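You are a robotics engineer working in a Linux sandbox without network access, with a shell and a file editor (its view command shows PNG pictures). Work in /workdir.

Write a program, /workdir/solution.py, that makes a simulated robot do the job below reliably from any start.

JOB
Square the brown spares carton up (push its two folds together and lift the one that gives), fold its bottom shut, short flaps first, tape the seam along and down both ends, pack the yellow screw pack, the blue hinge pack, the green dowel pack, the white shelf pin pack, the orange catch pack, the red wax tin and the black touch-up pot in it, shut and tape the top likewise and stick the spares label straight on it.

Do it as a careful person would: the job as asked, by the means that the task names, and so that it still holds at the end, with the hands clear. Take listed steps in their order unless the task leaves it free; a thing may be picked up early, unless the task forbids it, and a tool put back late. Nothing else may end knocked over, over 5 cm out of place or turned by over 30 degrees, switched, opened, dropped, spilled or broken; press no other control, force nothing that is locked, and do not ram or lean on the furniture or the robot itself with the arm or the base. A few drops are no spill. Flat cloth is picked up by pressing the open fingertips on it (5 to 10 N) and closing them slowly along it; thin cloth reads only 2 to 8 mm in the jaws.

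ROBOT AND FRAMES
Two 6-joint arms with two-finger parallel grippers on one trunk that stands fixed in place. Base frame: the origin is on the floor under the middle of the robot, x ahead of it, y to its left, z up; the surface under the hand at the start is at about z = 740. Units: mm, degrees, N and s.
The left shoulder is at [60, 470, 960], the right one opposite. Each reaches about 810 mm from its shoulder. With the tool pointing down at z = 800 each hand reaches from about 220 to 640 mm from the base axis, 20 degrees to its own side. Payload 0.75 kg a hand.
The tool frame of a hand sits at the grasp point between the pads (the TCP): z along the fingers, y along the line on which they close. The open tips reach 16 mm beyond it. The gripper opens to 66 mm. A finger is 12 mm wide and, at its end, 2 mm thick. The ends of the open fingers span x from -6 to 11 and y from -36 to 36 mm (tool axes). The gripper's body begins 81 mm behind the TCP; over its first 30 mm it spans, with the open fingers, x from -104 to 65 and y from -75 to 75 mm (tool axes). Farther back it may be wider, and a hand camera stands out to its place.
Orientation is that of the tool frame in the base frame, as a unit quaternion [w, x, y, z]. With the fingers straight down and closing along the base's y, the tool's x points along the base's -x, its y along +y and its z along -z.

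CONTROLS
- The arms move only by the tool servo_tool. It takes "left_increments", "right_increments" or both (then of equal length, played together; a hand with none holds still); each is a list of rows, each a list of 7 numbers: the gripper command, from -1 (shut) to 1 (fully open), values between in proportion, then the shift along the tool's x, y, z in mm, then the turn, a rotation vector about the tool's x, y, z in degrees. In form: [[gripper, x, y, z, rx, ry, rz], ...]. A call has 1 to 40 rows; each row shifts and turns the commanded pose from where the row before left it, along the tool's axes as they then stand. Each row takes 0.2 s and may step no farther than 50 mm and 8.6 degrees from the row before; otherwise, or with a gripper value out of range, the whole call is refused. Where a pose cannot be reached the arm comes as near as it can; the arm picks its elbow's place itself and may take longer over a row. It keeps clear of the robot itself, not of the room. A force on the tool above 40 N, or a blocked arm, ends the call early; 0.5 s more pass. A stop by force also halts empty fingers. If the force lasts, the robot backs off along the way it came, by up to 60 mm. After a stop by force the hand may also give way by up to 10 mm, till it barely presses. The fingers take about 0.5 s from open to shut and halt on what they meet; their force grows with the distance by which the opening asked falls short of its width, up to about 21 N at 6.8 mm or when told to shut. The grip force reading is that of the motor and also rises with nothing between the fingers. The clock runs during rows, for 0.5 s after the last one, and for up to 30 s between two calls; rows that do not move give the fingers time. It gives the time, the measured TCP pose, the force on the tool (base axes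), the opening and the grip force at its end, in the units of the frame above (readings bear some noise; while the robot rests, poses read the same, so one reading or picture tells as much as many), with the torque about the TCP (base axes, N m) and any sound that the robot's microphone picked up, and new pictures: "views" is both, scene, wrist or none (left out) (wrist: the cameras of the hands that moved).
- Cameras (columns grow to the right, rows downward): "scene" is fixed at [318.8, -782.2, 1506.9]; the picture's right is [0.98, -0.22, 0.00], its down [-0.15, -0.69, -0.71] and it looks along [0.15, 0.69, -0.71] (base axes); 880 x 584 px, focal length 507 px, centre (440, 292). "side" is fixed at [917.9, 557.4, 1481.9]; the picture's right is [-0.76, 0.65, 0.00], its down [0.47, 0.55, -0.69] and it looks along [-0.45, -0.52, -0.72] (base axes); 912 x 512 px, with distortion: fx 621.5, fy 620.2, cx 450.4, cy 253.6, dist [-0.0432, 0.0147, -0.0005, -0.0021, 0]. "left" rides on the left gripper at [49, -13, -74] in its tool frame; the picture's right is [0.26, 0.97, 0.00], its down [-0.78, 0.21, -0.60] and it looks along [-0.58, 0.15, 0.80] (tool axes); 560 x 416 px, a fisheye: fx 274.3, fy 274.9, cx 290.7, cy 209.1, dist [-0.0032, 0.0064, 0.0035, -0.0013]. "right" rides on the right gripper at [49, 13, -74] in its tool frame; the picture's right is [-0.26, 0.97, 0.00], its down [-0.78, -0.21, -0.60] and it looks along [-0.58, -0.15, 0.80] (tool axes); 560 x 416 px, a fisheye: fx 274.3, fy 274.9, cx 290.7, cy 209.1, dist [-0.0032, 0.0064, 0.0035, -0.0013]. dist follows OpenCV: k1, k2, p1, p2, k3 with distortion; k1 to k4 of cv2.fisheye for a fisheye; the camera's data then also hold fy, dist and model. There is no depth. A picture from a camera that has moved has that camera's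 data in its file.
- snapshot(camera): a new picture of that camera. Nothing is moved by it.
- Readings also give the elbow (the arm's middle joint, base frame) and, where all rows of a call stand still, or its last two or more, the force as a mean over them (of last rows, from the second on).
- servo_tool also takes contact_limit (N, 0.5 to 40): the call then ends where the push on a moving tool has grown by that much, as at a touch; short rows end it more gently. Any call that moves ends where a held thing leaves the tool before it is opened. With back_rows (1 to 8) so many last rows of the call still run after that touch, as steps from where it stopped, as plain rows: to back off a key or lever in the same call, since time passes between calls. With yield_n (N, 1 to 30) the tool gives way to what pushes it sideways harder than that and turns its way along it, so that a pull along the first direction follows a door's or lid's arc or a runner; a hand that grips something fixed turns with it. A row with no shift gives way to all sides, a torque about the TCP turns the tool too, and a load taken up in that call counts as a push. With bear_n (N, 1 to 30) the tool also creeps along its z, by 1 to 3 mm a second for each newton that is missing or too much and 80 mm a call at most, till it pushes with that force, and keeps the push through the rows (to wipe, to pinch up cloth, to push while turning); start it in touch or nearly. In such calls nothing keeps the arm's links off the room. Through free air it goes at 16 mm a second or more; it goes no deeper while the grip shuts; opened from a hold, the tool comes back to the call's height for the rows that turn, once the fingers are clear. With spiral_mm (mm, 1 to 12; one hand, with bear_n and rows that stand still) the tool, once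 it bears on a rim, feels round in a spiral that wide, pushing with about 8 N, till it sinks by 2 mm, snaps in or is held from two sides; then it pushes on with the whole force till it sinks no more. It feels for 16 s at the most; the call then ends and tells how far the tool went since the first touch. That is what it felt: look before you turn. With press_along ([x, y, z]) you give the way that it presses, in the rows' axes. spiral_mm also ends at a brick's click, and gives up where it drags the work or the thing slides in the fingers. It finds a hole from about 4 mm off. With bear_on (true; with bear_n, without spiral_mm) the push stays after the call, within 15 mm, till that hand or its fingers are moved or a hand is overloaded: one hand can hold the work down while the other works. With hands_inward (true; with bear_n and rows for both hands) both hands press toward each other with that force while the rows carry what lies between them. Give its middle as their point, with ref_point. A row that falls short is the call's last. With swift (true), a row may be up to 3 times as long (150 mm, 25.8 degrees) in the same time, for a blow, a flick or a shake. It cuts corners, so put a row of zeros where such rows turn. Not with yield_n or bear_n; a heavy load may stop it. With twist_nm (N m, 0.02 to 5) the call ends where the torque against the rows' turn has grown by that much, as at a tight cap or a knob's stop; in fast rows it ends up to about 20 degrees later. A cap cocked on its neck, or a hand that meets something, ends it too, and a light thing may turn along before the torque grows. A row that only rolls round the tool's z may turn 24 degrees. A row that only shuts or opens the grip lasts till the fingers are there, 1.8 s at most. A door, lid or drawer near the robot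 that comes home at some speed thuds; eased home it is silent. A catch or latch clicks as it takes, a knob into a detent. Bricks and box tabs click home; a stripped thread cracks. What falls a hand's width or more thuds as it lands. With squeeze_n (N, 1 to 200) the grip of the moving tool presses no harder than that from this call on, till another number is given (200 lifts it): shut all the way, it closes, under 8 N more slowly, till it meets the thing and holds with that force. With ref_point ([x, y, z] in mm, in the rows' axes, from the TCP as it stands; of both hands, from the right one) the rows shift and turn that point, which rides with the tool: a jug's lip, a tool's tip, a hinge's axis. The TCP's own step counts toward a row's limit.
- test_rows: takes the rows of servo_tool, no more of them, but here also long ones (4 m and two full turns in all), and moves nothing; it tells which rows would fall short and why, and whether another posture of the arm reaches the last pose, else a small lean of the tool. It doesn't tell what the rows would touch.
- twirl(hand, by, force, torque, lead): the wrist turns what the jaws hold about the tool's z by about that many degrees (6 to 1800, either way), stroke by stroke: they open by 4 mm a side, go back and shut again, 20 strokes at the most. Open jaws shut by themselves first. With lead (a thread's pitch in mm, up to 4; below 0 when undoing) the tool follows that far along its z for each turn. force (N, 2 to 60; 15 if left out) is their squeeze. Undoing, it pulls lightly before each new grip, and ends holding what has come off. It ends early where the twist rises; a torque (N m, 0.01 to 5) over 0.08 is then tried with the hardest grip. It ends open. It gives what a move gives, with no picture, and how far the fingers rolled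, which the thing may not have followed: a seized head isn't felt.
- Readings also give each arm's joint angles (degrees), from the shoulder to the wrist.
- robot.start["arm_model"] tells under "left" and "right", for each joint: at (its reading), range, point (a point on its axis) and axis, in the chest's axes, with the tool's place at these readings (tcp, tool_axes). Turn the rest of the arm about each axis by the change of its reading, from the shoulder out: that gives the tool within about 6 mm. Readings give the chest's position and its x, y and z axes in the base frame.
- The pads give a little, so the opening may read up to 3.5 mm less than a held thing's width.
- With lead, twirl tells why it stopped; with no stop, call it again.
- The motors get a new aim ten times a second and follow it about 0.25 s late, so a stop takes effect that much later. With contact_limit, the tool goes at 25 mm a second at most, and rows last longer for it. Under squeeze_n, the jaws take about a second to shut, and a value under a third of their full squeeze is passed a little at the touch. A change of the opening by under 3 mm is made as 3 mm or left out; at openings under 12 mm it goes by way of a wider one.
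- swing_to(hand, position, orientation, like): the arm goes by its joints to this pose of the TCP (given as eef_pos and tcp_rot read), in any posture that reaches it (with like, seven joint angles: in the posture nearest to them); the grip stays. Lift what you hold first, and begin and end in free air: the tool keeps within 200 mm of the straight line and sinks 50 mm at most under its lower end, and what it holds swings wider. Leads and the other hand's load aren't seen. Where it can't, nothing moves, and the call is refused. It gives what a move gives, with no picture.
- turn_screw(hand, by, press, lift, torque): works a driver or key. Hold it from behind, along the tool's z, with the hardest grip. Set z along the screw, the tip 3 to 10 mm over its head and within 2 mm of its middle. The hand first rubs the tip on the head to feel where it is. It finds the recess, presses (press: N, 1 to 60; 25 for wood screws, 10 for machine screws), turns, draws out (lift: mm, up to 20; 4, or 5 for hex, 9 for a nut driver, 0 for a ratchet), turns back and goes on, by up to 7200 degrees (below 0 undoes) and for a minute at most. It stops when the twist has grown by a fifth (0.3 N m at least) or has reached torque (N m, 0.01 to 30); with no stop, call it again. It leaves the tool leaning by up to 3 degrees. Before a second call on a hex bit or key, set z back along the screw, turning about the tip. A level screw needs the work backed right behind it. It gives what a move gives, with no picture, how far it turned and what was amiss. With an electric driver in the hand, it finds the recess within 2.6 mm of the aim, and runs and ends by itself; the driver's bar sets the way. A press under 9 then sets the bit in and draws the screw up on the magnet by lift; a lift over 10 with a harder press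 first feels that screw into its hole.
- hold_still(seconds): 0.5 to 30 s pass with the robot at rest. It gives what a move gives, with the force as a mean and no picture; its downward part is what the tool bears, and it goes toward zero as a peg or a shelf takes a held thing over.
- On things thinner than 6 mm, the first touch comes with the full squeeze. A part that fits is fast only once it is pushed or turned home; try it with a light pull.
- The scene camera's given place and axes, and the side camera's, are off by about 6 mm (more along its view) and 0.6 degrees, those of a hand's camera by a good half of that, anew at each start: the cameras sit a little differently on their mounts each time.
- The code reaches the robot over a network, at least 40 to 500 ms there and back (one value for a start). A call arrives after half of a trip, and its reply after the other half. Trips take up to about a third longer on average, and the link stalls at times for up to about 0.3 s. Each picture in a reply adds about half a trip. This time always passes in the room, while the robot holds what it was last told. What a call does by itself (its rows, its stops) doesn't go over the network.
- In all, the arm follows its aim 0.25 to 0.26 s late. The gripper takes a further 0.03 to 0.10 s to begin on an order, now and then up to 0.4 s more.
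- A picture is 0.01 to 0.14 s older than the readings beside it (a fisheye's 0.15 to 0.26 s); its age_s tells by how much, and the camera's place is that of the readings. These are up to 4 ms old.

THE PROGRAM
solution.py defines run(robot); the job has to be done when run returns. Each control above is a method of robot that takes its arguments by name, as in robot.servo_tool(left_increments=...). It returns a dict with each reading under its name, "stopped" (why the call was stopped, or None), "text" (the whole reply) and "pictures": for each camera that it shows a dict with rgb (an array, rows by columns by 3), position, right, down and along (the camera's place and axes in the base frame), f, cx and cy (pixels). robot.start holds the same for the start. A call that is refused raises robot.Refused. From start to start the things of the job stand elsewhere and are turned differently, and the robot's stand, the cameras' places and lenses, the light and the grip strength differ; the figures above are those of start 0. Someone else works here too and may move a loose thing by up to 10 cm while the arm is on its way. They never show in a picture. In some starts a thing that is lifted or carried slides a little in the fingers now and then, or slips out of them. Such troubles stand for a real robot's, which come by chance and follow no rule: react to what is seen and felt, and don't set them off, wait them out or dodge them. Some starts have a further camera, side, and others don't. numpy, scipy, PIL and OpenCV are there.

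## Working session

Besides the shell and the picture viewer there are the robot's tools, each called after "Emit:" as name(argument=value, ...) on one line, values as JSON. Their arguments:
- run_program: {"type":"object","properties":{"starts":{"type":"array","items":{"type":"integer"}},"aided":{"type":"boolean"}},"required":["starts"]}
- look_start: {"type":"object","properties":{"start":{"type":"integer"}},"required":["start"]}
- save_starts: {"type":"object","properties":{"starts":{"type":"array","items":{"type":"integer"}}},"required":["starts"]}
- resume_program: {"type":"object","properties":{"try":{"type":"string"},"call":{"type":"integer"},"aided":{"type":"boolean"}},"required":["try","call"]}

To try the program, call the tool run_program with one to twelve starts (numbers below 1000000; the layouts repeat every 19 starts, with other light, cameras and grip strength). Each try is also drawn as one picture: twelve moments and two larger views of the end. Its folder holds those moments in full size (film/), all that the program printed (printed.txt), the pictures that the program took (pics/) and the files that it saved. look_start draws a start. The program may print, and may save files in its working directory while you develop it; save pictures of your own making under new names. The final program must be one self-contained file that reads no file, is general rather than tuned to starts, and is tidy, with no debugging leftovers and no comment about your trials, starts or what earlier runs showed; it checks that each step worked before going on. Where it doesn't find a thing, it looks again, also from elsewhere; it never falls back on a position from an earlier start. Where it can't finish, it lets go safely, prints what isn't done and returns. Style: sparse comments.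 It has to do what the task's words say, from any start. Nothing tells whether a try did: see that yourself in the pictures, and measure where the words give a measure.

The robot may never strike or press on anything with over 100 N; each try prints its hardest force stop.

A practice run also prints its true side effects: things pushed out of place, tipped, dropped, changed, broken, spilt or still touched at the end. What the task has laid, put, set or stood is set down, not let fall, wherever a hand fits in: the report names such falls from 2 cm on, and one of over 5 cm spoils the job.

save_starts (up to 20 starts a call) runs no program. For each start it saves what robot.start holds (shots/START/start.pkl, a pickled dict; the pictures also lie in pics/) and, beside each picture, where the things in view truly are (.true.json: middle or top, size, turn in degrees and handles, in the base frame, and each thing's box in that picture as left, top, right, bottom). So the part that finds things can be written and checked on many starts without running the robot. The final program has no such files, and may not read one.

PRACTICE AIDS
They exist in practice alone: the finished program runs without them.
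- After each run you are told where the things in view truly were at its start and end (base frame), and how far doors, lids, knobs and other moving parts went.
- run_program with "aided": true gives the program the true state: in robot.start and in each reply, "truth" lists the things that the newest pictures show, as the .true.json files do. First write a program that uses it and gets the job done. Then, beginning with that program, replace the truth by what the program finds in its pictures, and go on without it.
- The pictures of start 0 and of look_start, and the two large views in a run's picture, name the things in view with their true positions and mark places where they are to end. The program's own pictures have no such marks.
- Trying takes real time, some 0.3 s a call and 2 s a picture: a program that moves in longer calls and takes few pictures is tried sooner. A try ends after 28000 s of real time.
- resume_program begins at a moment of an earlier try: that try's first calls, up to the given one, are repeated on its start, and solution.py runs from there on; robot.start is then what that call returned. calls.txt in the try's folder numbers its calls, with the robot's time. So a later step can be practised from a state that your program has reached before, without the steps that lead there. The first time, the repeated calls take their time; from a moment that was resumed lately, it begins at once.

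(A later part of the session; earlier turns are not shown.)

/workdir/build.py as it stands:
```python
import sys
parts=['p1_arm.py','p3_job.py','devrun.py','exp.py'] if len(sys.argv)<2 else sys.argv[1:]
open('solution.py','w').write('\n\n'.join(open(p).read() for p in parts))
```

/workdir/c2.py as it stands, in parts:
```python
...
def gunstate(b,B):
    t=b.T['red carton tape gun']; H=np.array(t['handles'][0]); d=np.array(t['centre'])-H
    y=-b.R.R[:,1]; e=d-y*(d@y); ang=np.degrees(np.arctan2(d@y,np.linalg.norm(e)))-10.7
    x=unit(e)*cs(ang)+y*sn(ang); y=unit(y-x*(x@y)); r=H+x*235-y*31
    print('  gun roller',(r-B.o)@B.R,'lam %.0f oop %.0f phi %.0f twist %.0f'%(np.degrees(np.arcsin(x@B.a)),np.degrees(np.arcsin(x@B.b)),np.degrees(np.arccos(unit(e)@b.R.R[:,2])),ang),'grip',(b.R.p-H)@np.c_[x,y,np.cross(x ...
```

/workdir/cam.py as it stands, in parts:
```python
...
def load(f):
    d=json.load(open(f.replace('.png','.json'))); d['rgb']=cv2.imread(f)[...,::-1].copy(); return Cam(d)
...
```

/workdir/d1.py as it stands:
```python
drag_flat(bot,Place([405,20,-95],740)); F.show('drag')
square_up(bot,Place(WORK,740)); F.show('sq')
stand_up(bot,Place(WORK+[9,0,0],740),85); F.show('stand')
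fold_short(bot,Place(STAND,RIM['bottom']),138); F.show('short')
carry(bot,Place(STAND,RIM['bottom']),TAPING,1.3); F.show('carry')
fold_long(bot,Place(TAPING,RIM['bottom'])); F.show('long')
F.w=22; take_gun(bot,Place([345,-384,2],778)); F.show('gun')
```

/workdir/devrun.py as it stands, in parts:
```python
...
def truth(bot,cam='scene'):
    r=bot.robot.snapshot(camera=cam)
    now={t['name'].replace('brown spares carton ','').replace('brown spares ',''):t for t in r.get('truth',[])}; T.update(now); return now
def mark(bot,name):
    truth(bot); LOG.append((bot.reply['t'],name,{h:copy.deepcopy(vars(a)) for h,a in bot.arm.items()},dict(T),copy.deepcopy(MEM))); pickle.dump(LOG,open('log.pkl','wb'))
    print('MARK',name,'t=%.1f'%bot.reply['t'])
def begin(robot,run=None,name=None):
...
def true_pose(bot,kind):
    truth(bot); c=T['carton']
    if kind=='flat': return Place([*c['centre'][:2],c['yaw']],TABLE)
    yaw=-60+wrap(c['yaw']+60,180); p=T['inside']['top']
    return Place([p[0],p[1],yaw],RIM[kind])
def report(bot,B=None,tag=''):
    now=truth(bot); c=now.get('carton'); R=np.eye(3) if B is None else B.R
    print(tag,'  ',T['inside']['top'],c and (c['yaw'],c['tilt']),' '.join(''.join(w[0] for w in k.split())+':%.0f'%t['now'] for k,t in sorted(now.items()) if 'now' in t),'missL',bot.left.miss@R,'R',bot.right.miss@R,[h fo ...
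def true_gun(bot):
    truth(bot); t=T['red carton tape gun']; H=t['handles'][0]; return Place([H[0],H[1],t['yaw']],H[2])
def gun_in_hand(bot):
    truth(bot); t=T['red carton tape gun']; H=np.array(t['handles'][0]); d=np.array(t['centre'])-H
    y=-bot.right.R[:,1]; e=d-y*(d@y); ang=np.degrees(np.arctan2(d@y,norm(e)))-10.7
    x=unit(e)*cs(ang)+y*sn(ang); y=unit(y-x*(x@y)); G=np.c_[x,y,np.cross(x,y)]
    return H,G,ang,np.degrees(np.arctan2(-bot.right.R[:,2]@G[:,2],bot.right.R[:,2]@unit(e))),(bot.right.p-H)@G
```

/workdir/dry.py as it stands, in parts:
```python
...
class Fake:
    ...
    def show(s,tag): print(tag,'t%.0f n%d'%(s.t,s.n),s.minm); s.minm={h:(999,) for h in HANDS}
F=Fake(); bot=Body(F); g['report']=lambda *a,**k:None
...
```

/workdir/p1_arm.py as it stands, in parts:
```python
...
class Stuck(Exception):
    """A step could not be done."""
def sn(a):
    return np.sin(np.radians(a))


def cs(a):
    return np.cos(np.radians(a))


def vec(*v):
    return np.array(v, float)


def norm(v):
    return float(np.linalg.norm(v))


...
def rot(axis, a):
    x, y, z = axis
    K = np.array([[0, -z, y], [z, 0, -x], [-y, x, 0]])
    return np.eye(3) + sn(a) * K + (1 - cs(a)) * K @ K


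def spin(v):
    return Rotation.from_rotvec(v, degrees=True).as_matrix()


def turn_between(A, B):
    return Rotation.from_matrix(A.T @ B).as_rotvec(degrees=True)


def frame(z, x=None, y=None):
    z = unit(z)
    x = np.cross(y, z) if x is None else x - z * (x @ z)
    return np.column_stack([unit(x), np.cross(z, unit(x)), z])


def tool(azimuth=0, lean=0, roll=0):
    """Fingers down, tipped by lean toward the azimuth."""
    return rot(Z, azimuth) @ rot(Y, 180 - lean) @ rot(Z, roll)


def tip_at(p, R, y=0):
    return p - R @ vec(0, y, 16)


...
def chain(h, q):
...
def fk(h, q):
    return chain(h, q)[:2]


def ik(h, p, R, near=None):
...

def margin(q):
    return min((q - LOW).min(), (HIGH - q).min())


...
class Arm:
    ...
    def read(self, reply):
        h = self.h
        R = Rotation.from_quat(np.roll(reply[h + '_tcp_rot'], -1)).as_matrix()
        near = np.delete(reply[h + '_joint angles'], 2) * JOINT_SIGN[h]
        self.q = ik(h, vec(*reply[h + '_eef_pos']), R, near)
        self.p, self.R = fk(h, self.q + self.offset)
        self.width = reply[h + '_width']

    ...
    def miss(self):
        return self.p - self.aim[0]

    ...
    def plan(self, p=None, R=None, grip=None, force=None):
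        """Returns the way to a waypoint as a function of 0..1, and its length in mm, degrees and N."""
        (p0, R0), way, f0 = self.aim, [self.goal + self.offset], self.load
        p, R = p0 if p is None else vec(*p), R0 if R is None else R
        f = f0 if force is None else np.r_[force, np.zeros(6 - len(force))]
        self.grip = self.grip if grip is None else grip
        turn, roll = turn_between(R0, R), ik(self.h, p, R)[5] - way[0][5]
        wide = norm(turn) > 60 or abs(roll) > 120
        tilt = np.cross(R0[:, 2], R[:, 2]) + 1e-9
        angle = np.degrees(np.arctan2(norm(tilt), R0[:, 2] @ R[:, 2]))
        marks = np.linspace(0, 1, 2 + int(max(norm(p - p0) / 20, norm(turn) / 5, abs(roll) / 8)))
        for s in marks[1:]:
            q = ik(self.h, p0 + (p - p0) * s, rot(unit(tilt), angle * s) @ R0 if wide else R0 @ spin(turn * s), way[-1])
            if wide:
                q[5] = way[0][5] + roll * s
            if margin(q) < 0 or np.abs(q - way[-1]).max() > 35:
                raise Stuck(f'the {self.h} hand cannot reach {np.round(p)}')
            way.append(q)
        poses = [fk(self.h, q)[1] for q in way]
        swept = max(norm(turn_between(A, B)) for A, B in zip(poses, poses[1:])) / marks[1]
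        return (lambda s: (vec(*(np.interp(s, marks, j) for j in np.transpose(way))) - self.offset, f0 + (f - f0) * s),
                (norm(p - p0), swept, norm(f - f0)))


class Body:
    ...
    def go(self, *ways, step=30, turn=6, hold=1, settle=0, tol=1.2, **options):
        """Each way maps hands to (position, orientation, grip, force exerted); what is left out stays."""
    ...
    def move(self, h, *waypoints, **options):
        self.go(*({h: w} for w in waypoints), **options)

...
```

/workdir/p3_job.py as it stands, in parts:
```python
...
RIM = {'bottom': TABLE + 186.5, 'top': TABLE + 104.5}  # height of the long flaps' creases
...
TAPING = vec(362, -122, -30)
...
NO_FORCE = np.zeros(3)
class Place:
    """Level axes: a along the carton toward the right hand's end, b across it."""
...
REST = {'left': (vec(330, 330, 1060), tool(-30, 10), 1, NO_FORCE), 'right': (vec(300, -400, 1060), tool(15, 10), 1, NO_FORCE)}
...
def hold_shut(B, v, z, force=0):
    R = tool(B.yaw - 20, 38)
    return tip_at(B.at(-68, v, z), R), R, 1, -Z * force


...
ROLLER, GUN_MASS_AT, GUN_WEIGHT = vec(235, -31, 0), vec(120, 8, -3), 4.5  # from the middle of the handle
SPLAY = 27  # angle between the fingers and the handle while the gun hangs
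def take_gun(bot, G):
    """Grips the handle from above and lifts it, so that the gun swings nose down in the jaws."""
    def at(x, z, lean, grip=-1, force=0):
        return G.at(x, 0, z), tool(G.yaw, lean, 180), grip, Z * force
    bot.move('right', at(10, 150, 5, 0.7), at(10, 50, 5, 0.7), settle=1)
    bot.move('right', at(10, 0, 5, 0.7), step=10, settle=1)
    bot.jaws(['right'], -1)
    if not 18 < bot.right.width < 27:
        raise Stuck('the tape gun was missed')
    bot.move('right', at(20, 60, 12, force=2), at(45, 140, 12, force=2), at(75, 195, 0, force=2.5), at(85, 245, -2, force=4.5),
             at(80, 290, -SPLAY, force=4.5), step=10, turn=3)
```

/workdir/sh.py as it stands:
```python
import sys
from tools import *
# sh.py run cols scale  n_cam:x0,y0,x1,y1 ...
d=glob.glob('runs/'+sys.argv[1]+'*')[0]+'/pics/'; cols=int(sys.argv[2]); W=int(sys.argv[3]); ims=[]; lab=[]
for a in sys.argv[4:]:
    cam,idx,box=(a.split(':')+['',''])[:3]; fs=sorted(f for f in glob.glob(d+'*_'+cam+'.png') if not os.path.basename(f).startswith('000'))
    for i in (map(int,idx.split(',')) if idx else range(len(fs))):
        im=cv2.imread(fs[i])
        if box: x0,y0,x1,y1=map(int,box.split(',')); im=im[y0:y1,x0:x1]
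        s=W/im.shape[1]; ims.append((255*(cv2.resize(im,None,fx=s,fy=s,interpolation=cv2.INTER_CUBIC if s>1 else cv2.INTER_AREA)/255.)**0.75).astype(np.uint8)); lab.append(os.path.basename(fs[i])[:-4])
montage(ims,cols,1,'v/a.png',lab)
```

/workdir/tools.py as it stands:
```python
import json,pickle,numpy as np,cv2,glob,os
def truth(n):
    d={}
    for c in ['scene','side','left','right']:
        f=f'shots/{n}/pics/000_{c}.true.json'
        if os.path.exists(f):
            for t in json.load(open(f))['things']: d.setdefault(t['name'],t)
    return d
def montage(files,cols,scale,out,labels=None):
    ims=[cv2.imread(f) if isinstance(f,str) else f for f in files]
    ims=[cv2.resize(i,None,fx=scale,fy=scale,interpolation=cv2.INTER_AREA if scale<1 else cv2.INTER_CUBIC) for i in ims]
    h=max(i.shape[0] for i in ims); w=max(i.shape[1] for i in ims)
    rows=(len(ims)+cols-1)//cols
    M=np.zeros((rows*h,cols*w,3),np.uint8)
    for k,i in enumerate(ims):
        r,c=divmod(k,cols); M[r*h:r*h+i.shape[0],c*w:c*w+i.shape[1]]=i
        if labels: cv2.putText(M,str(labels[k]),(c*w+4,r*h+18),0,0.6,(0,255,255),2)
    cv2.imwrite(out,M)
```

```bash
cd /workdir; python - <<'E'
s=open('p1_arm.py').read()
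a=s.index("        turn, roll = turn_between(R0, R)"); b=s.index("        poses = [fk(self.h, q)[1] for q in way]")
s=s[:a]+'''        turn, change = turn_between(R0, R), ik(self.h, p, R) - way[0]
        wide = norm(turn) > 60 or np.abs(change[3:]).max() > 80
        marks = np.linspace(0, 1, 2 + int(max(norm(p - p0) / 20, np.abs(change).max() / 6)))
        for s in marks[1:]:
            at = p0 + (p - p0) * s
            q = reach(self.h, at, way[0] + change * s) if wide else ik(self.h, at, R0 @ spin(turn * s))
            if margin(q) < 0 or np.abs(q - way[-1]).max() > 35:
                raise Stuck(f'the {self.h} hand cannot reach {np.round(p)}')
            way.append(q)
'''+s[b:]
s=s.replace('''def margin(q):''','''def reach(h, p, q):
    """Brings the tool to p with the wrist joints as they are in q."""
    for _ in range(6):
        at, _, axes, points = chain(h, q)
        q[:3] += np.clip(np.degrees(np.linalg.solve(np.cross(axes[:3], at - points[:3]).T, p - at)), -15, 15)
    return q


def margin(q):''')
open('p1_arm.py','w').write(s)
E
python build.py; python dry.py d1.py
```

```text
drag t14 n5 {'left': (24, array([-46.,  46.,  79.,   8.,  42., -26.]), array([454.,  86., 764.])), 'right': (14, array([ 46.,  27., 117., -16.,  24.,  40.]), array([ 362., -190.,  766.]))}
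sq t64 n14 {'left': (20, array([-72.,  50.,  90.,  65.,  48., -30.]), array([345.,  34., 744.])), 'right': (24, array([ 40.,  46.,  71.,  81.,  44., -16.]), array([464.,  42., 912.]))}
stand t88 n23 {'left': (10, array([-42.,  37.,  37., -11., 116., -46.]), array([ 397.,  122., 1046.])), 'right': (10, array([ 42.,  37.,  37.,  11., 116.,  46.]), array([ 397., -122., 1046.]))}
short t119 n29 {'left': (13, array([-42.,  34.,  41., -11., 113., -51.]), array([ 397.,  122., 1056.])), 'right': (13, array([ 42.,  34.,  41.,  11., 113.,  51.]), array([ 397., -122., 1056.]))}
carry t142 n38 {'left': (28, array([-39.,  31.,  47., -23.,  81.,  51.]), array([ 454.,   55., 1081.])), 'right': (31, array([  34.,    8.,   79.,    9.,   95., -115.]), array([ 367., -225., 1068.]))}
long t181 n54 {'left': (28, array([-71.,  30.,  80.,  21.,  38., -34.]), array([294., -76., 931.])), 'right': (23, array([ 45.,  -0., 117.,  14.,  33., -26.]), array([ 342., -154.,  947.]))}
gun t199 n59 {'left': (999,), 'right': (3, array([  11.,   21.,   61.,    5.,  123., -169.]), array([ 426., -382., 1075.]))}
```

```bash
cd /workdir; python - <<'E'
s=open('p3_job.py').read()
s=s.replace('''at(85, 245, -2, force=4.5),
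             at(80, 290, -SPLAY, force=4.5), step=10, turn=3)''','''at(85, 275, 0, force=4.5),
             step=10, turn=3)''')
open('p3_job.py','w').write(s)
E
python build.py; python dry.py d1.py | tail -1
```

```text
gun t198 n59 {'left': (999,), 'right': (6, array([  14.,    4.,  100.,    0.,   74., -169.]), array([ 422., -381.,  975.]))}
```

Emit:
run_program(starts=[0], aided=true)

```text
start 0: the program crashed; ended at 225 s after 81 calls; force stops 0; side effects: sp carton back bottom is still touched; sp carton front bottom is still touched; picture: runs/041_start0/film.png
truly, at the start (base frame, mm): brown spares carton middle [405.0, 20.0, 742.0], turned -95.0 degrees; yellow screw pack middle [386.0, 237.0, 766.0], turned -67.0 degrees; brown spares carton inside top [361.0, 23.0, 828.0], turned -95.0 degrees; blue hinge pack middle [354.0, 331.0, 762.0], turned -74.0 degrees; green dowel pack middle [462.0, 262.0, 769.0], turned -76.0 degrees; white shelf pin pack middle [430.0, 357.0, 764.0], turned -65.0 degrees; orange catch pack middle [538.0, 287.0, 763.0], turned -69.0 degrees; red wax tin middle [511.0, 384.0, 761.0], turned -71.0 degrees; black touch-up pot middle [612.0, 317.0, 769.0], turned -71.0 degrees; spares label middle [436.0, -502.0, 824.0], turned -90.0 degrees; brown spares carton back bottom flap middle [297.0, -141.0, 752.0], turned to 0.0 degrees (shut 90.0, open 0.0); brown spares carton back wall middle [390.0, -150.0, 752.0], turned to 178.0 degrees (shut 90.0, open 0.0); brown spares carton front bottom flap middle [312.0, 28.0, 742.0], turned to 0.0 degrees (shut 90.0, open 0.0); brown spares carton right bottom flap middle [297.0, -177.0, 745.0], turned to -0.0 degrees (shut 90.0, open 0.0); brown spares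 carton left bottom flap middle [319.0, 62.0, 749.0], turned to 0.0 degrees (shut 90.0, open 0.0); brown spares carton right wall middle [387.0, -185.0, 745.0], turned to 2.0 degrees (shut 90.0, open 0.0)
truly, at the end (base frame, mm): brown spares carton middle [322.0, -198.0, 876.0], turned -32.0 degrees; yellow screw pack middle [387.0, 241.0, 766.0], turned -68.0 degrees; brown spares carton inside top [368.0, -124.0, 921.0], turned -32.0 degrees; blue hinge pack middle [354.0, 332.0, 762.0], turned -75.0 degrees; green dowel pack middle [462.0, 262.0, 769.0], turned -77.0 degrees; white shelf pin pack middle [430.0, 357.0, 764.0], turned -66.0 degrees; orange catch pack middle [538.0, 287.0, 763.0], turned -70.0 degrees; red wax tin middle [511.0, 384.0, 761.0], turned -72.0 degrees; black touch-up pot middle [612.0, 318.0, 769.0], turned -72.0 degrees; spares label middle [436.0, -502.0, 824.0], turned -90.0 degrees; brown spares carton left bottom flap middle [301.0, -83.0, 923.0], turned to 90.0 degrees (shut 90.0, open 0.0); brown spares carton left wall middle [265.0, -60.0, 876.0], turned to 89.8 degrees (shut 90.0, open 0.0); brown spares carton front bottom flap middle [345.0, -161.0, 927.0], turned to 90.3 degrees (shut 90.0, open 0.0); brown spares carton back bottom flap middle [391.0, -87.0, 927.0], turned to 90.3 degrees (shut 90.0, open 0.0); brown spares carton back wall middle [414.0, -50.0, 876.0], turned to 90.2 degrees (shut 90.0, open 0.0); brown spares carton right bottom flap middle [435.0, -165.0, 923.0], turned to 90.0 degrees (shut 90.0, open 0.0)
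truly, parts that move: brown spares carton back bottom flap turns from 90 (shut) to 0 (open) degrees: 0 at the start, -3.2 to 90.3 on the way, 90.3 at the end; brown spares carton back wall turns from 90 (shut) to 0 (open) degrees: 178 at the start, 45 to 178 on the way, 90.2 at the end; brown spares carton front bottom flap turns from 90 (shut) to 0 (open) degrees: 0 at the start, -1.6 to 90.3 on the way, 90.3 at the end; brown spares carton right bottom flap turns from 90 (shut) to 0 (open) degrees: -0 at the start, -0 to 140.4 on the way, 90 at the end; brown spares carton left bottom flap turns from 90 (shut) to 0 (open) degrees: 0 at the start, 0 to 140.5 on the way, 90 at the end; brown spares carton right wall turns from 90 (shut) to 0 (open) degrees: 2 at the start, 2 to 135 on the way, 89.6 at the end; brown spares carton left wall turns from 90 (shut) to 0 (open) degrees: 2 at the start, 2 to 93.4 on the way, 89.8 at the end; brown spares carton right top flap turns from 90 (shut) to 0 (open) degrees: -0 at the start, -0 to -0 on the way, -0 at the end
    [436.0, 42.0, 828.0] (-90.0, 0) bbf:0 bw:178 lbf:0 lw:2 rbf:0 rw:2 missL [-0.2 -0.7 -4.4] R [ 1.4  1.  -0.7] []
MARK dragged t=18.6
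    [445.0, 45.0, 829.0] (-91.0, 0) bbf:-1 bw:87 lbf:1 rbf:0 rtf:-0 rw:93 missL [-0.8 -2.7  0.4] R [-0.3  1.9  2.2] []
MARK square t=74.8
    [367.0, -1.0, 921.0] (-90.0, 90) bbf:-1 fbf:0 lbf:-0 lw:90 rbf:0 rw:90 missL [0.8 1.  1.5] R [2.7 0.3 2.2] []
MARK stood t=104.6
    [366.0, -1.0, 921.0] (-90.0, 90) bbf:-1 fbf:0 lbf:85 lw:90 rbf:85 rw:90 missL [ 1.4 -0.1 -0.5] R [-0.3  0.1 -2.3] []
MARK short t=140.9
    [362.0, -124.0, 921.0] (-29.0, 90) bbf:0 bw:91 fbf:0 lbf:85 lw:89 rbf:85 missL [-1.  -0.8 -2.5] R [ 0.6 -0.7 -0.6] []
MARK carried t=169.9
    [366.0, -124.0, 921.0] (-32.0, 90) bbf:31 bw:90 fbf:28 lbf:86 lw:90 rbf:86 missL [ 2.2  2.7 -3.4] R [-2.2  0.7 -2.4] []
    [367.0, -125.0, 921.0] (-32.0, 90) bbf:58 bw:90 fbf:53 lbf:88 lw:90 rbf:88 missL [ 2.9  3.  -1.8] R [-0.5 -0.7 -1.7] []
    [367.0, -125.0, 921.0] (-32.0, 90) bbf:86 bw:90 fbf:80 lbf:90 lw:90 rbf:90 missL [ 1.5  1.7 -1. ] R [ 0.1 -1.2 -0.2] []
    [368.0, -124.0, 921.0] (-32.0, 90) bbf:90 bw:90 fbf:90 lbf:90 lw:90 rbf:90 missL [-1.   1.3  5.6] R [ 0.6 -1.6  3.5] []
    [368.0, -124.0, 921.0] (-32.0, 90) bbf:90 bw:90 fbf:90 lbf:90 lw:90 rbf:90 missL [-2.7 -3.4  4.5] R [0.  3.2 1.1] []
MARK long t=222.6
Traceback (most recent call last):
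  File "solution.py", line 503, in run
    take_gun(bot,true_gun(bot)); print(gun_in_hand(bot)[2:]); mark(bot,'gun')
                 ~~~~~~~~^^^^^
  File "solution.py", line 487, in true_gun
    truth(bot); t=T['red carton tape gun']; H=t['handles'][0]; return Place([H[0],H[1],t['yaw']],H[2])
                  ~^^^^^^^^^^^^^^^^^^^^^^^
KeyError: 'red carton tape gun'
```

```bash
cd /workdir; cat >> p3_job.py <<'E'


class Gun:
    """How the gun sits in the jaws: the grip point in its own frame, and its angle to the fingers."""

    def __init__(self, grip, splay):
        self.grip, self.splay = vec(grip[0], 0, grip[2]), splay

    def hand(self, G, roller, push=NO_FORCE):
        """The waypoint that puts the roller there and presses with push; the gun twists in the jaws under load."""
        p = roller + G @ (self.grip - ROLLER)
        moment = (np.cross(roller - p, push) + np.cross(G @ (GUN_MASS_AT - self.grip), Z * GUN_WEIGHT)) / 1000
        R = frame(G @ vec(cs(self.splay), 0, -sn(self.splay)), y=-G[:, 1])
        return p, rot(G[:, 2], 9 * np.tanh(moment @ G[:, 2])) @ R, -1, np.r_[push + Z * GUN_WEIGHT, moment]


def roller(B, gun, a, z, lean, along=0, up=0, v=0):
    G = frame(-B.b, x=-Z * cs(lean) + B.a * sn(lean))
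    return gun.hand(G, B.at(a, v, z), B.a * along + Z * up)


def steady(B, z, force=0):
    R = tool(B.yaw - 40, 42)
    return tip_at(B.at(15, 62, z), R), R, -1, -Z * force
E
cat > d1.py <<'E'
F.w=22
bot.go(REST)
for kind in ('bottom','top'):
  B=Place(TAPING,RIM[kind]); gun=Gun([-8,0,-9],27)
  take_gun(bot,Place([345,-384,2],778)); F.show('gun')
  for w in [(190,60,0),(160,-68,0),(136,-68,0,-6),(136,0,0,-6),(120,14,0,0,-8),(0,14,-5,-2.5,-8),(-100,14,0,-2.5,-8),(-105,14,55,0,-4),(-136,-10,55,5),(-136,-60,55,5),(-136,-60,35,3),(-170,-40,30),(-170,60,0),(0,60,0),(190,60,0)]:
    try: bot.move('right',roller(B,gun,*w)); print(w,bot.right.q.round(),bot.right.p.round())
    except Stuck as e: print(w,e)
  bot.move('left',steady(B,0)); print(bot.left.q.round())
E
python build.py; python dry.py d1.py
```

```text
gun t21 n6 {'left': (42, array([-25.,  -1.,  96.,   0.,  84., -22.]), array([ 387.,  320., 1022.])), 'right': (6, array([  14.,    4.,  100.,    0.,   74., -169.]), array([ 422., -381.,  975.]))}
(190, 60, 0) the right hand cannot reach [ 558. -225. 1230.]
(160, -68, 0) [ 23.  21.  53.  16.  80. -36.] [ 532. -207. 1125.]
(136, -68, 0, -6) [ 25.  22.  54.  24.  86. -32.] [ 492. -175. 1117.]
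(136, 0, 0, -6) [ 25.  33.  20.  25. 106. -24.] [ 490. -178. 1189.]
(120, 14, 0, 0, -8) [ 28.  23.  35.  12.  96. -29.] [ 493. -191. 1194.]
(0, 14, -5, -2.5, -8) [ 38.  13.  53.  17.  91. -18.] [ 401. -135. 1189.]
(-100, 14, 0, -2.5, -8) [57.  5. 62.  5. 85. -2.] [ 295.  -77. 1192.]
(-105, 14, 55, 0, -4) [103.  30.  53. -58. 101.  20.] [ 117.   29. 1118.]
(-136, -10, 55, 5) [105.  38.  48. -68. 107.  17.] [ 109.   40. 1103.]
(-136, -60, 55, 5) [105.  39.  57. -65. 103.  26.] [ 109.   40. 1048.]
(-136, -60, 35, 3) [ 96.  20.  68. -50.  90.  26.] [ 165.    4. 1107.]
(-170, -40, 30) [ 97.  19.  59. -42.  92.  24.] [ 138.   15. 1140.]
(-170, 60, 0) [68. 12. 41. -4. 97.  6.] [ 246.  -49. 1247.]
(0, 60, 0) [ 42.  17.  34.   8. 101. -15.] [ 391. -133. 1247.]
(190, 60, 0) the right hand cannot reach [ 558. -225. 1230.]
[-54.  34.  71. -19.  34.  28.]
gun t66 n25 {'left': (24, array([-54.,  34.,  71., -19.,  34.,  28.]), array([404., -72., 957.])), 'right': (1, array([ 25.,  33.,  20.,  25., 106., -24.]), array([ 491., -176., 1167.]))}
(190, 60, 0) the right hand cannot reach [ 558. -225. 1148.]
(160, -68, 0) [ 23.  20.  71.  18.  64. -41.] [ 536. -205. 1043.]
(136, -68, 0, -6) [ 25.  20.  72.  26.  71. -39.] [ 494. -175. 1034.]
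(136, 0, 0, -6) [ 25.  21.  57.  24.  83. -33.] [ 494. -175. 1108.]
(120, 14, 0, 0, -8) [ 28.  15.  65.  12.  75. -33.] [ 495. -190. 1112.]
(0, 14, -5, -2.5, -8) [ 38.   8.  76.  17.  73. -23.] [ 402. -134. 1107.]
(-100, 14, 0, -2.5, -8) [57.  2. 83.  5. 68. -4.] [ 297.  -76. 1110.]
(-105, 14, 55, 0, -4) [103.  31.  67. -56.  93.  33.] [ 117.   32. 1036.]
(-136, -10, 55, 5) [105.  40.  60. -65. 101.  30.] [ 108.   43. 1020.]
(-136, -60, 55, 5) [105.  44.  64. -63.  98.  37.] [108.  42. 966.]
(-136, -60, 35, 3) [ 96.  22.  81. -51.  81.  37.] [ 165.    7. 1024.]
(-170, -40, 30) [ 97.  19.  75. -43.  80.  34.] [ 138.   20. 1058.]
(-170, 60, 0) [68.  3. 70. -4. 77.  8.] [ 247.  -48. 1175.]
(0, 60, 0) [ 42.   7.  66.   8.  78. -18.] [ 395. -130. 1168.]
(190, 60, 0) the right hand cannot reach [ 558. -225. 1148.]
[-54.  40.  77. -28.  23.  38.]
```

```bash
cd /workdir; python - <<'E'
s=open('p3_job.py').read()
a=s.index("class Gun:")
s=s[:a]+'''class Gun:
    """Where the gun lay, and how it sits in the jaws: the grip point in its own frame and its angle to the fingers."""

    def __init__(self, home, grip, splay):
        self.home, self.grip, self.splay = home, vec(grip[0], 0, grip[2]), splay

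    def hand(self, roller, yaw, pitch=90, lean=0, push=NO_FORCE):
        """The waypoint that puts the roller there and presses with push; the gun twists in the jaws under load."""
        G = rot(Z, yaw) @ rot(Y, pitch) @ rot(Z, lean)
        p = roller + G @ (self.grip - ROLLER)
        moment = (np.cross(roller - p, push) + np.cross(G @ (GUN_MASS_AT - self.grip), Z * GUN_WEIGHT)) / 1000
        R = frame(G @ vec(cs(self.splay), 0, -sn(self.splay)), y=-G[:, 1])
        return p, rot(G[:, 2], 9 * np.tanh(moment @ G[:, 2])) @ R, -1, np.r_[push + Z * GUN_WEIGHT, moment]

    def on(self, B, a, z, lean=0, along=0, up=0, v=0):
        return self.hand(B.at(a, v, z), B.yaw - 90, 90, lean, B.a * along + Z * up)

    def way_to(self, B):
        start, end = np.r_[self.home.at(150, -10, 85), self.home.yaw, 90 - self.splay], np.r_[B.at(205, 0, -20), B.yaw - 90, 90]
        end[2] = 875
        return [self.hand(k[:3], *k[3:]) for k in np.linspace(start, end, 9)]


def steady(B, z, force=0):
    R = tool(B.yaw - 40, 42)
    return tip_at(B.at(15, 62, z), R), R, -1, -Z * force


def tape(bot, B, gun):
    def roll(*spots, step=5, **k):
        bot.move('right', *(gun.on(B, *s) for s in spots), step=step, turn=3, hold=2, **k)
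        gunstate(bot, B)
    bot.move('right', *gun.way_to(B), step=20, turn=5)
    roll((165, -68), step=10, settle=1)
    roll((138, -68, 2), (122, -68, 2, -4))
    roll((112, -68, 0, -4))
    roll((112, -50, 0, -4))
    roll((112, -30, 0, -4))
    roll((112, -8, 0, -4))
    roll((116, 4, 0, -4))
    roll((116, 12, 0, -3.5, -1))
    roll((112, 14, 0, -3, -3))
    roll((100, 14, 0, -2.5, -7))
    roll((70, 14, -4, -2.5, -8))
    roll((20, 14, -4, -2.5, -8))
    mark(bot, 'half')
    bot.move('left', hold_shut(B, 0, 4), hold_shut(B, 0, 50), (B.at(-100, 200, 110),))
    roll((-40, 14, -4, -2.5, -8))
    roll((-80, 14, -4, -2.5, -8))
    bot.move('left', (B.at(-20, 200, 110), steady(B, 0)[1], -1), steady(B, 50))
    bot.move('left', steady(B, 3), steady(B, 3, 12), step=8)
    mark(bot, 'end')
    roll((-85, 14, 10, 0, -4))
    roll((-85, 14, 30, 0, -3))
    roll((-85, 14, 55, 0, -3))
    roll((-105, 14, 55, -1.5, -5))
    roll((-120, 13, 55, -1, -4))
    roll((-130, 8, 55, 2, -4))
    roll((-134, -5, 55, 4, -3))
    roll((-134, -25, 55, 4.5, -2.5))
    roll((-134, -45, 55, 4.5, -2.5))
    roll((-134, -62, 55, 4.5, -2.5))
    mark(bot, 'down')
    roll((-134, -62, 45, 3, 0))
    roll((-134, -62, 35, 2, 0))
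    roll((-165, -55, 30))
    report(bot, B)
'''
open('p3_job.py','w').write(s)
s=open('devrun.py').read()
s=s.replace("truth(bot); t=T['red carton tape gun']; H=t['handles'][0]; return","truth(bot); t=T.get('red carton tape gun',{'handles':[[345,-384,778]],'yaw':2}); H=t['handles'][0]; return")
s+='''def gunstate(bot,B):
    H,G,tw,phi,grip=gun_in_hand(bot); r=H+G@ROLLER
    print('  roller',(r-B.o)@B.R,'lam %.0f oop %.0f phi %.0f tw %.0f'%(np.degrees(np.arcsin(G[:,0]@B.a)),np.degrees(np.arcsin(G[:,0]@B.b)),phi,tw),grip,'w',bot.right.width,'miss',bot.right.miss@B.R,[h for h in bot.heard if h]); bot.heard=[]
'''
open('devrun.py','w').write(s)
E
cat > exp.py <<'E'
def run(robot):
    bot=begin(robot,'041','long')
    B=true_pose(bot,'bottom'); G=true_gun(bot)
    take_gun(bot,G); H,_,tw,phi,grip=gun_in_hand(bot); print(tw,phi,grip); mark(bot,'gun')
    tape(bot,B,Gun(G,grip,phi)); truth(bot,'side')
E
cat > d1.py <<'E'
F.w=22; g['mark']=g['gunstate']=g['report']
bot.go(REST)
B=Place([368,-124,-32],RIM['bottom']); G=Place([345,-384,2],778); gun=Gun(G,[-8,0,-9],27)
bot.move('left',hold_shut(B,0,4))
take_gun(bot,G); F.show('gun'); tape(bot,B,gun); F.show('tape')
E
python build.py; python dry.py d1.py; tail -4 runs/041_start0/calls.txt
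```

```text
gun t25 n7 {'left': (27, array([-70.,  28.,  77.,  18.,  37., -29.]), array([305., -87., 960.])), 'right': (6, array([  14.,    4.,  100.,    0.,   74., -169.]), array([ 422., -381.,  975.]))}
78 222.6 s servo_tool
79 223.0 s snapshot
80 223.5 s snapshot
81 224.2 s snapshotTraceback (most recent call last):
  File "/workdir/dry.py", line 24, in <module>
    exec(open(sys.argv[1]).read())
    ~~~~^^^^^^^^^^^^^^^^^^^^^^^^^^
  File "<string>", line 5, in <module>
  File "solution.py", line 485, in tape
    bot.move('right', *gun.way_to(B), step=20, turn=5)
    ~~~~~~~~^^^^^^^^^^^^^^^^^^^^^^^^^^^^^^^^^^^^^^^^^^
  File "solution.py", line 254, in move
    self.go(*({h: w} for w in waypoints), **options)
    ~~~~~~~^^^^^^^^^^^^^^^^^^^^^^^^^^^^^^^^^^^^^^^^^
  File "solution.py", line 233, in go
    plans = {h: self.arm[h].plan(*way.get(h, ())) for h in rows}
                ~~~~~~~~~~~~~~~~^^^^^^^^^^^^^^^^^
  File "solution.py", line 185, in plan
    raise Stuck(f'the {self.h} hand cannot reach {np.round(p)}')
Stuck: the right hand cannot reach [ 513. -238. 1103.]
```

```bash
cd /workdir; cat > d0.py <<'E'
B=Place([368,-124,-32],RIM['bottom']); G=Place([345,-384,2],778); gun=Gun(G,[-8,0,-9],27)
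for w in gun.way_to(B): print(w[0].round(),ik('right',w[0],w[1]).round())
E
python dry.py d0.py
```

```text
[ 376. -362. 1075.] [  19.   -5.   93.    0.   92. -163.]
[ 406. -314. 1084.] [  23.    6.   78.    2.   98. -143.]
[ 441. -278. 1091.] [  24.   17.   61.    6.  105. -126.]
[ 478. -253. 1097.] [  23.   30.   40.   10.  113. -108.]
[ 513. -238. 1103.] [ 22.  45.  11.  16. 124. -89.]
[ 541. -233. 1108.] [ 20.  46.  11.  19. 119. -75.]
[ 562. -235. 1112.] [ 18.  46.  11.  21. 114. -61.]
[ 572. -239. 1116.] [ 18.  45.  11.  20. 108. -47.]
[ 573. -241. 1118.] [ 18.  32.  35.  17.  91. -36.]
```

```bash
cd /workdir; python - <<'E'
s=open('p3_job.py').read()
a=s.index("    def way_to"); b=s.index("def steady")
s=s[:a]+'''    def way_to(self, B):
        turns = np.linspace(self.home.yaw, B.yaw - 90, 4)
        return [(vec(450, -350, 1110), tool(yaw, 0, 180), -1, Z * GUN_WEIGHT) for yaw in turns] + [self.on(B, 185, 870 - B.o[2])]


'''+s[b:]
open('p3_job.py','w').write(s)
E
python build.py; python dry.py d1.py
```

```text
gun t25 n7 {'left': (27, array([-70.,  28.,  77.,  18.,  37., -29.]), array([305., -87., 960.])), 'right': (6, array([  14.,    4.,  100.,    0.,   74., -169.]), array([ 422., -381.,  975.]))}
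tape t101 n39 {'left': (26, array([-53.,  35.,  68., -21.,  36.,  32.]), array([410., -73., 962.])), 'right': (8, array([  15.,    5.,   80.,    0.,   93., -167.]), array([ 434., -381., 1067.]))}
```

Emit:
resume_program(try="runs/041_start0", call=79, aided=true)

```text
start 0: the program crashed; ended at 273 s after 24 calls; force stops 0; side effects: sp gun is still touched; sp carton back bottom is still touched; sp carton front bottom is still touched; picture: runs/042_start0/film.png
truly, at the start (base frame, mm): brown spares carton middle [405.0, 20.0, 742.0], turned -95.0 degrees; yellow screw pack middle [386.0, 237.0, 766.0], turned -67.0 degrees; brown spares carton inside top [361.0, 23.0, 828.0], turned -95.0 degrees; blue hinge pack middle [354.0, 331.0, 762.0], turned -74.0 degrees; green dowel pack middle [462.0, 262.0, 769.0], turned -76.0 degrees; white shelf pin pack middle [430.0, 357.0, 764.0], turned -65.0 degrees; orange catch pack middle [538.0, 287.0, 763.0], turned -69.0 degrees; red wax tin middle [511.0, 384.0, 761.0], turned -71.0 degrees; black touch-up pot middle [612.0, 317.0, 769.0], turned -71.0 degrees; spares label middle [436.0, -502.0, 824.0], turned -90.0 degrees; brown spares carton back bottom flap middle [297.0, -141.0, 752.0], turned to 0.0 degrees (shut 90.0, open 0.0); brown spares carton back wall middle [390.0, -150.0, 752.0], turned to 178.0 degrees (shut 90.0, open 0.0); brown spares carton front bottom flap middle [312.0, 28.0, 742.0], turned to 0.0 degrees (shut 90.0, open 0.0); brown spares carton right bottom flap middle [297.0, -177.0, 745.0], turned to -0.0 degrees (shut 90.0, open 0.0); brown spares carton left bottom flap middle [319.0, 62.0, 749.0], turned to 0.0 degrees (shut 90.0, open 0.0); brown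 spares carton right wall middle [387.0, -185.0, 745.0], turned to 2.0 degrees (shut 90.0, open 0.0)
truly, at the end (base frame, mm): brown spares carton middle [321.0, -198.0, 877.0], turned -32.0 degrees; yellow screw pack middle [387.0, 241.0, 766.0], turned -68.0 degrees; brown spares carton inside top [367.0, -124.0, 921.0], turned -32.0 degrees; blue hinge pack middle [354.0, 332.0, 762.0], turned -75.0 degrees; green dowel pack middle [462.0, 262.0, 769.0], turned -77.0 degrees; white shelf pin pack middle [430.0, 357.0, 764.0], turned -66.0 degrees; orange catch pack middle [538.0, 287.0, 763.0], turned -70.0 degrees; red wax tin middle [511.0, 384.0, 761.0], turned -72.0 degrees; black touch-up pot middle [612.0, 318.0, 769.0], turned -72.0 degrees; spares label middle [436.0, -502.0, 824.0], turned -90.0 degrees; brown spares carton left bottom flap middle [300.0, -83.0, 923.0], turned to 90.0 degrees (shut 90.0, open 0.0); brown spares carton left wall middle [264.0, -60.0, 876.0], turned to 89.7 degrees (shut 90.0, open 0.0); brown spares carton front bottom flap middle [344.0, -161.0, 927.0], turned to 90.3 degrees (shut 90.0, open 0.0); brown spares carton back bottom flap middle [391.0, -87.0, 927.0], turned to 90.3 degrees (shut 90.0, open 0.0); red carton tape gun middle [512.0, -222.0, 1060.0], turned -1.0 degrees; brown spares carton back wall middle [413.0, -51.0, 877.0], turned to 90.3 degrees (shut 90.0, open 0.0)
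truly, parts that move: brown spares carton back bottom flap turns from 90 (shut) to 0 (open) degrees: 0 at the start, -3.2 to 90.3 on the way, 90.3 at the end; brown spares carton back wall turns from 90 (shut) to 0 (open) degrees: 178 at the start, 45 to 178 on the way, 90.3 at the end; brown spares carton front bottom flap turns from 90 (shut) to 0 (open) degrees: 0 at the start, -1.6 to 90.3 on the way, 90.3 at the end; brown spares carton right bottom flap turns from 90 (shut) to 0 (open) degrees: -0 at the start, -0 to 140.4 on the way, 90 at the end; brown spares carton left bottom flap turns from 90 (shut) to 0 (open) degrees: 0 at the start, 0 to 140.5 on the way, 90 at the end; brown spares carton right wall turns from 90 (shut) to 0 (open) degrees: 2 at the start, 2 to 135 on the way, 89.6 at the end; brown spares carton left wall turns from 90 (shut) to 0 (open) degrees: 2 at the start, 2 to 93.4 on the way, 89.7 at the end; brown spares carton back top flap turns from 90 (shut) to 0 (open) degrees: 0 at the start, 0 to 0 on the way, 0 at the end
-0.34330577267662754 19.697213909705017 [-0.5 -0.7 -6.9]
MARK gun t=244.8
  roller [164.5  -2.8 -70.7] lam 0 oop 1 phi 19 tw 0 [ -1.5   2.1 -12.6] w 21.8 miss [ 0.2  0.8 -1.3] []
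  roller [136.9   2.5 -71. ] lam 4 oop 2 phi 17 tw 7 [ -3.    2.4 -12.4] w 23.7 miss [ 7.4 -2.4  0.8] []
  roller [137.8   0.8 -70. ] lam 5 oop 2 phi 17 tw 9 [ -4.4   2.  -12.2] w 26.1 miss [ 8.9 -4.9  4.1] []
  roller [137.4   2.1 -51.9] lam 4 oop 2 phi 18 tw 9 [ -3.5   1.9 -11.9] w 26.2 miss [ 9.2 -3.8  3.2] []
  roller [137.1   1.2 -31.9] lam 4 oop 3 phi 17 tw 9 [ -3.6   2.4 -12.7] w 26.2 miss [ 9.5 -4.4  3.3] ['rip']
  roller [135.5   1.9 -10.7] lam 4 oop 3 phi 17 tw 9 [ -3.9   2.4 -13.5] w 26.2 miss [ 9.1 -5.1  2.8] ['rip']
Traceback (most recent call last):
  File "solution.py", line 570, in run
    tape(bot,B,Gun(G,grip,phi)); truth(bot,'side')
    ~~~~^^^^^^^^^^^^^^^^^^^^^^^
  File "solution.py", line 491, in tape
    roll((116, 4, 0, -4))
    ~~~~^^^^^^^^^^^^^^^^^
  File "solution.py", line 482, in roll
    bot.move('right', *(gun.on(B, *s) for s in spots), step=step, turn=3, hold=2, **k)
    ~~~~~~~~^^^^^^^^^^^^^^^^^^^^^^^^^^^^^^^^^^^^^^^^^^^^^^^^^^^^^^^^^^^^^^^^^^^^^^^^^^
  File "solution.py", line 254, in move
    self.go(*({h: w} for w in waypoints), **options)
    ~~~~~~~^^^^^^^^^^^^^^^^^^^^^^^^^^^^^^^^^^^^^^^^^
  File "solution.py", line 233, in go
    plans = {h: self.arm[h].plan(*way.get(h, ())) for h in rows}
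                ~~~~~~~~~~~~~~~~^^^^^^^^^^^^^^^^^
  File "solution.py", line 185, in plan
    raise Stuck(f'the {self.h} hand cannot reach {np.round(p)}')
<run_path>.Stuck: the right hand cannot reach [ 496. -196. 1166.]
```

```bash
cd /workdir; ls runs/042_start0/pics runs/042_start0/film; python sh.py 042 3 500 scene:3,4,5,6,7,8:380,130,640,400
```

```text
runs/042_start0/film:
00_0s.png
01_24s.png
02_48s.png
03_82s.png
04_105s.png
05_137s.png
06_176s.png
07_223s.png
08_225s.png
09_258s.png
10_268s.png
11_273s.png

runs/042_start0/pics:
102_scene.json
102_scene.png
104_scene.json
104_scene.png
105_scene.json
105_scene.png
112_scene.json
112_scene.png
113_scene.json
113_scene.png
117_scene.json
117_scene.png
119_scene.json
119_scene.png
121_scene.json
121_scene.png
123_scene.json
123_scene.png
125_scene.json
125_scene.png
127_scene.json
127_scene.png
```

View /workdir/v/a.png

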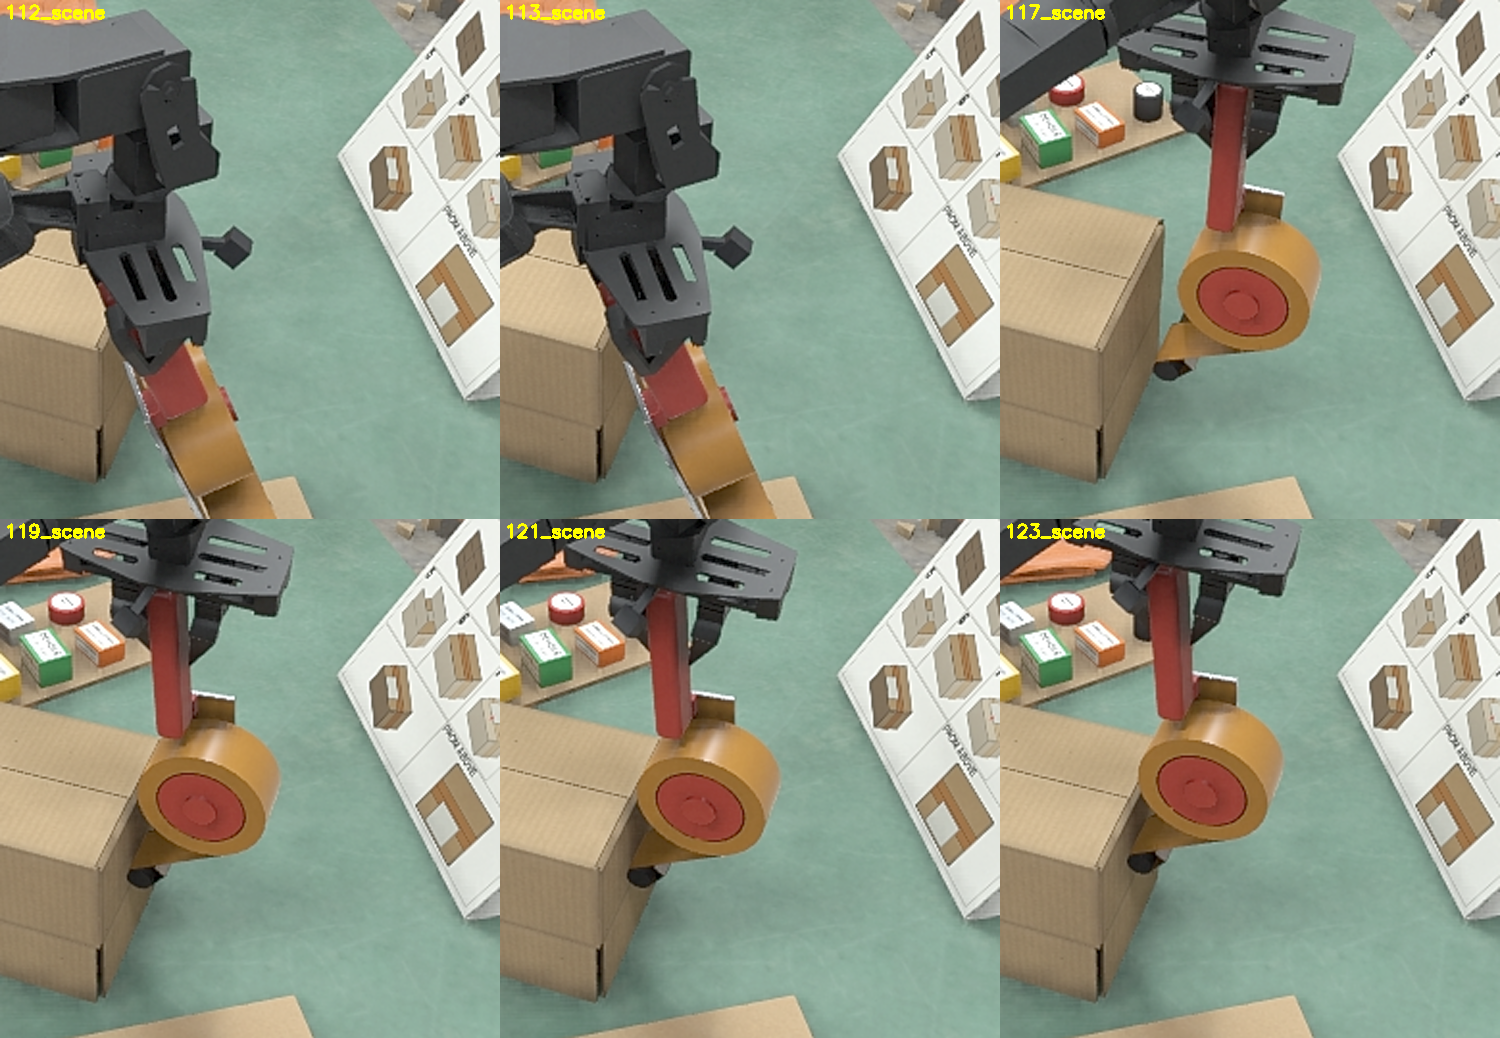

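```bash
cd /workdir; python sh.py 042 4 380 scene:7,8,9,10:420,270,500,380; python - <<'E'
import cv2
a=cv2.imread('/workdir/v/a.png')
b=cv2.imread('/workdir/start0/pics/000_scene.png')[100:340,550:760]
b=cv2.resize(b,None,fx=4,fy=4,interpolation=cv2.INTER_CUBIC)
import numpy as np
W=max(a.shape[1],b.shape[1]); o=np.zeros((a.shape[0]+b.shape[0],W,3),np.uint8); o[:a.shape[0],:a.shape[1]]=a; o[a.shape[0]:,:b.shape[1]]=b; cv2.imwrite('/workdir/v/a.png',a)
E
```

```text
(no output)
```

View /workdir/v/a.png

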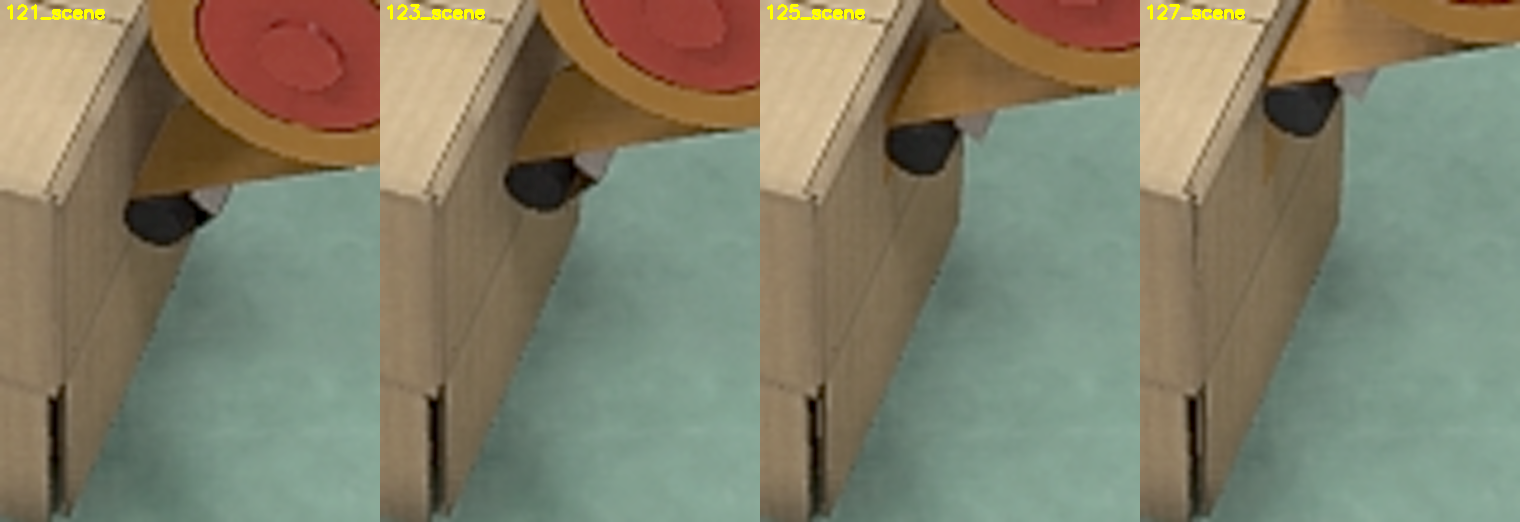

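```bash
cd /workdir; cat runs/042_start0/calls.txt | sed -n 88,100p; cat > exp.py <<'E'
def run(robot):
    bot=begin(robot,'042','gun')
    B=true_pose(bot,'bottom'); G=Place([345,-384,2],778)
    gun=Gun(G,[-2,0,-12],18)
    bot.move('right', *gun.way_to(B), step=20, turn=5)
    def roll(*spots, step=5, **k):
        bot.move('right', *(gun.on(B, *s) for s in spots), step=step, turn=3, hold=2, **k)
    for v,levels in ((-35,(1,1.5,2,2.5,3,3.5)),(30,(4,))):
      for f in levels:
        roll((160,-85,0,0,0,v),step=10); roll((138,-85,0,0,0,v),(137-3*f,-85,0,-f,0,v)); print('F',f); gunstate(bot,B)
        hit=[]
        for z in range(-79,-30,6):
            roll((137-3*f,z,0,-f,0,v)); hit.append((z,[h for h in bot.heard if h])); bot.heard=[]
        print([h for h in hit if h[1]]); gunstate(bot,B)
        if any(h[1] for h in hit):
            roll((215,-60,0,0,0,v),step=10); roll((205,-120,0,0,0,v),step=10); gunstate(bot,B); break
        roll((160,-31,0,0,0,v),step=10)
E
python build.py
```

```text
88 245.2 s snapshot
89 245.8 s snapshot
90 254.8 s servo_tool
91 256.8 s servo_tool
92 258.0 s servo_tool
93 258.4 s snapshot
94 262.4 s servo_tool
95 262.7 s snapshot
96 264.4 s servo_tool
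97 264.8 s snapshot
98 267.1 s servo_tool
99 267.6 s snapshot
100 269.9 s servo_tool
```

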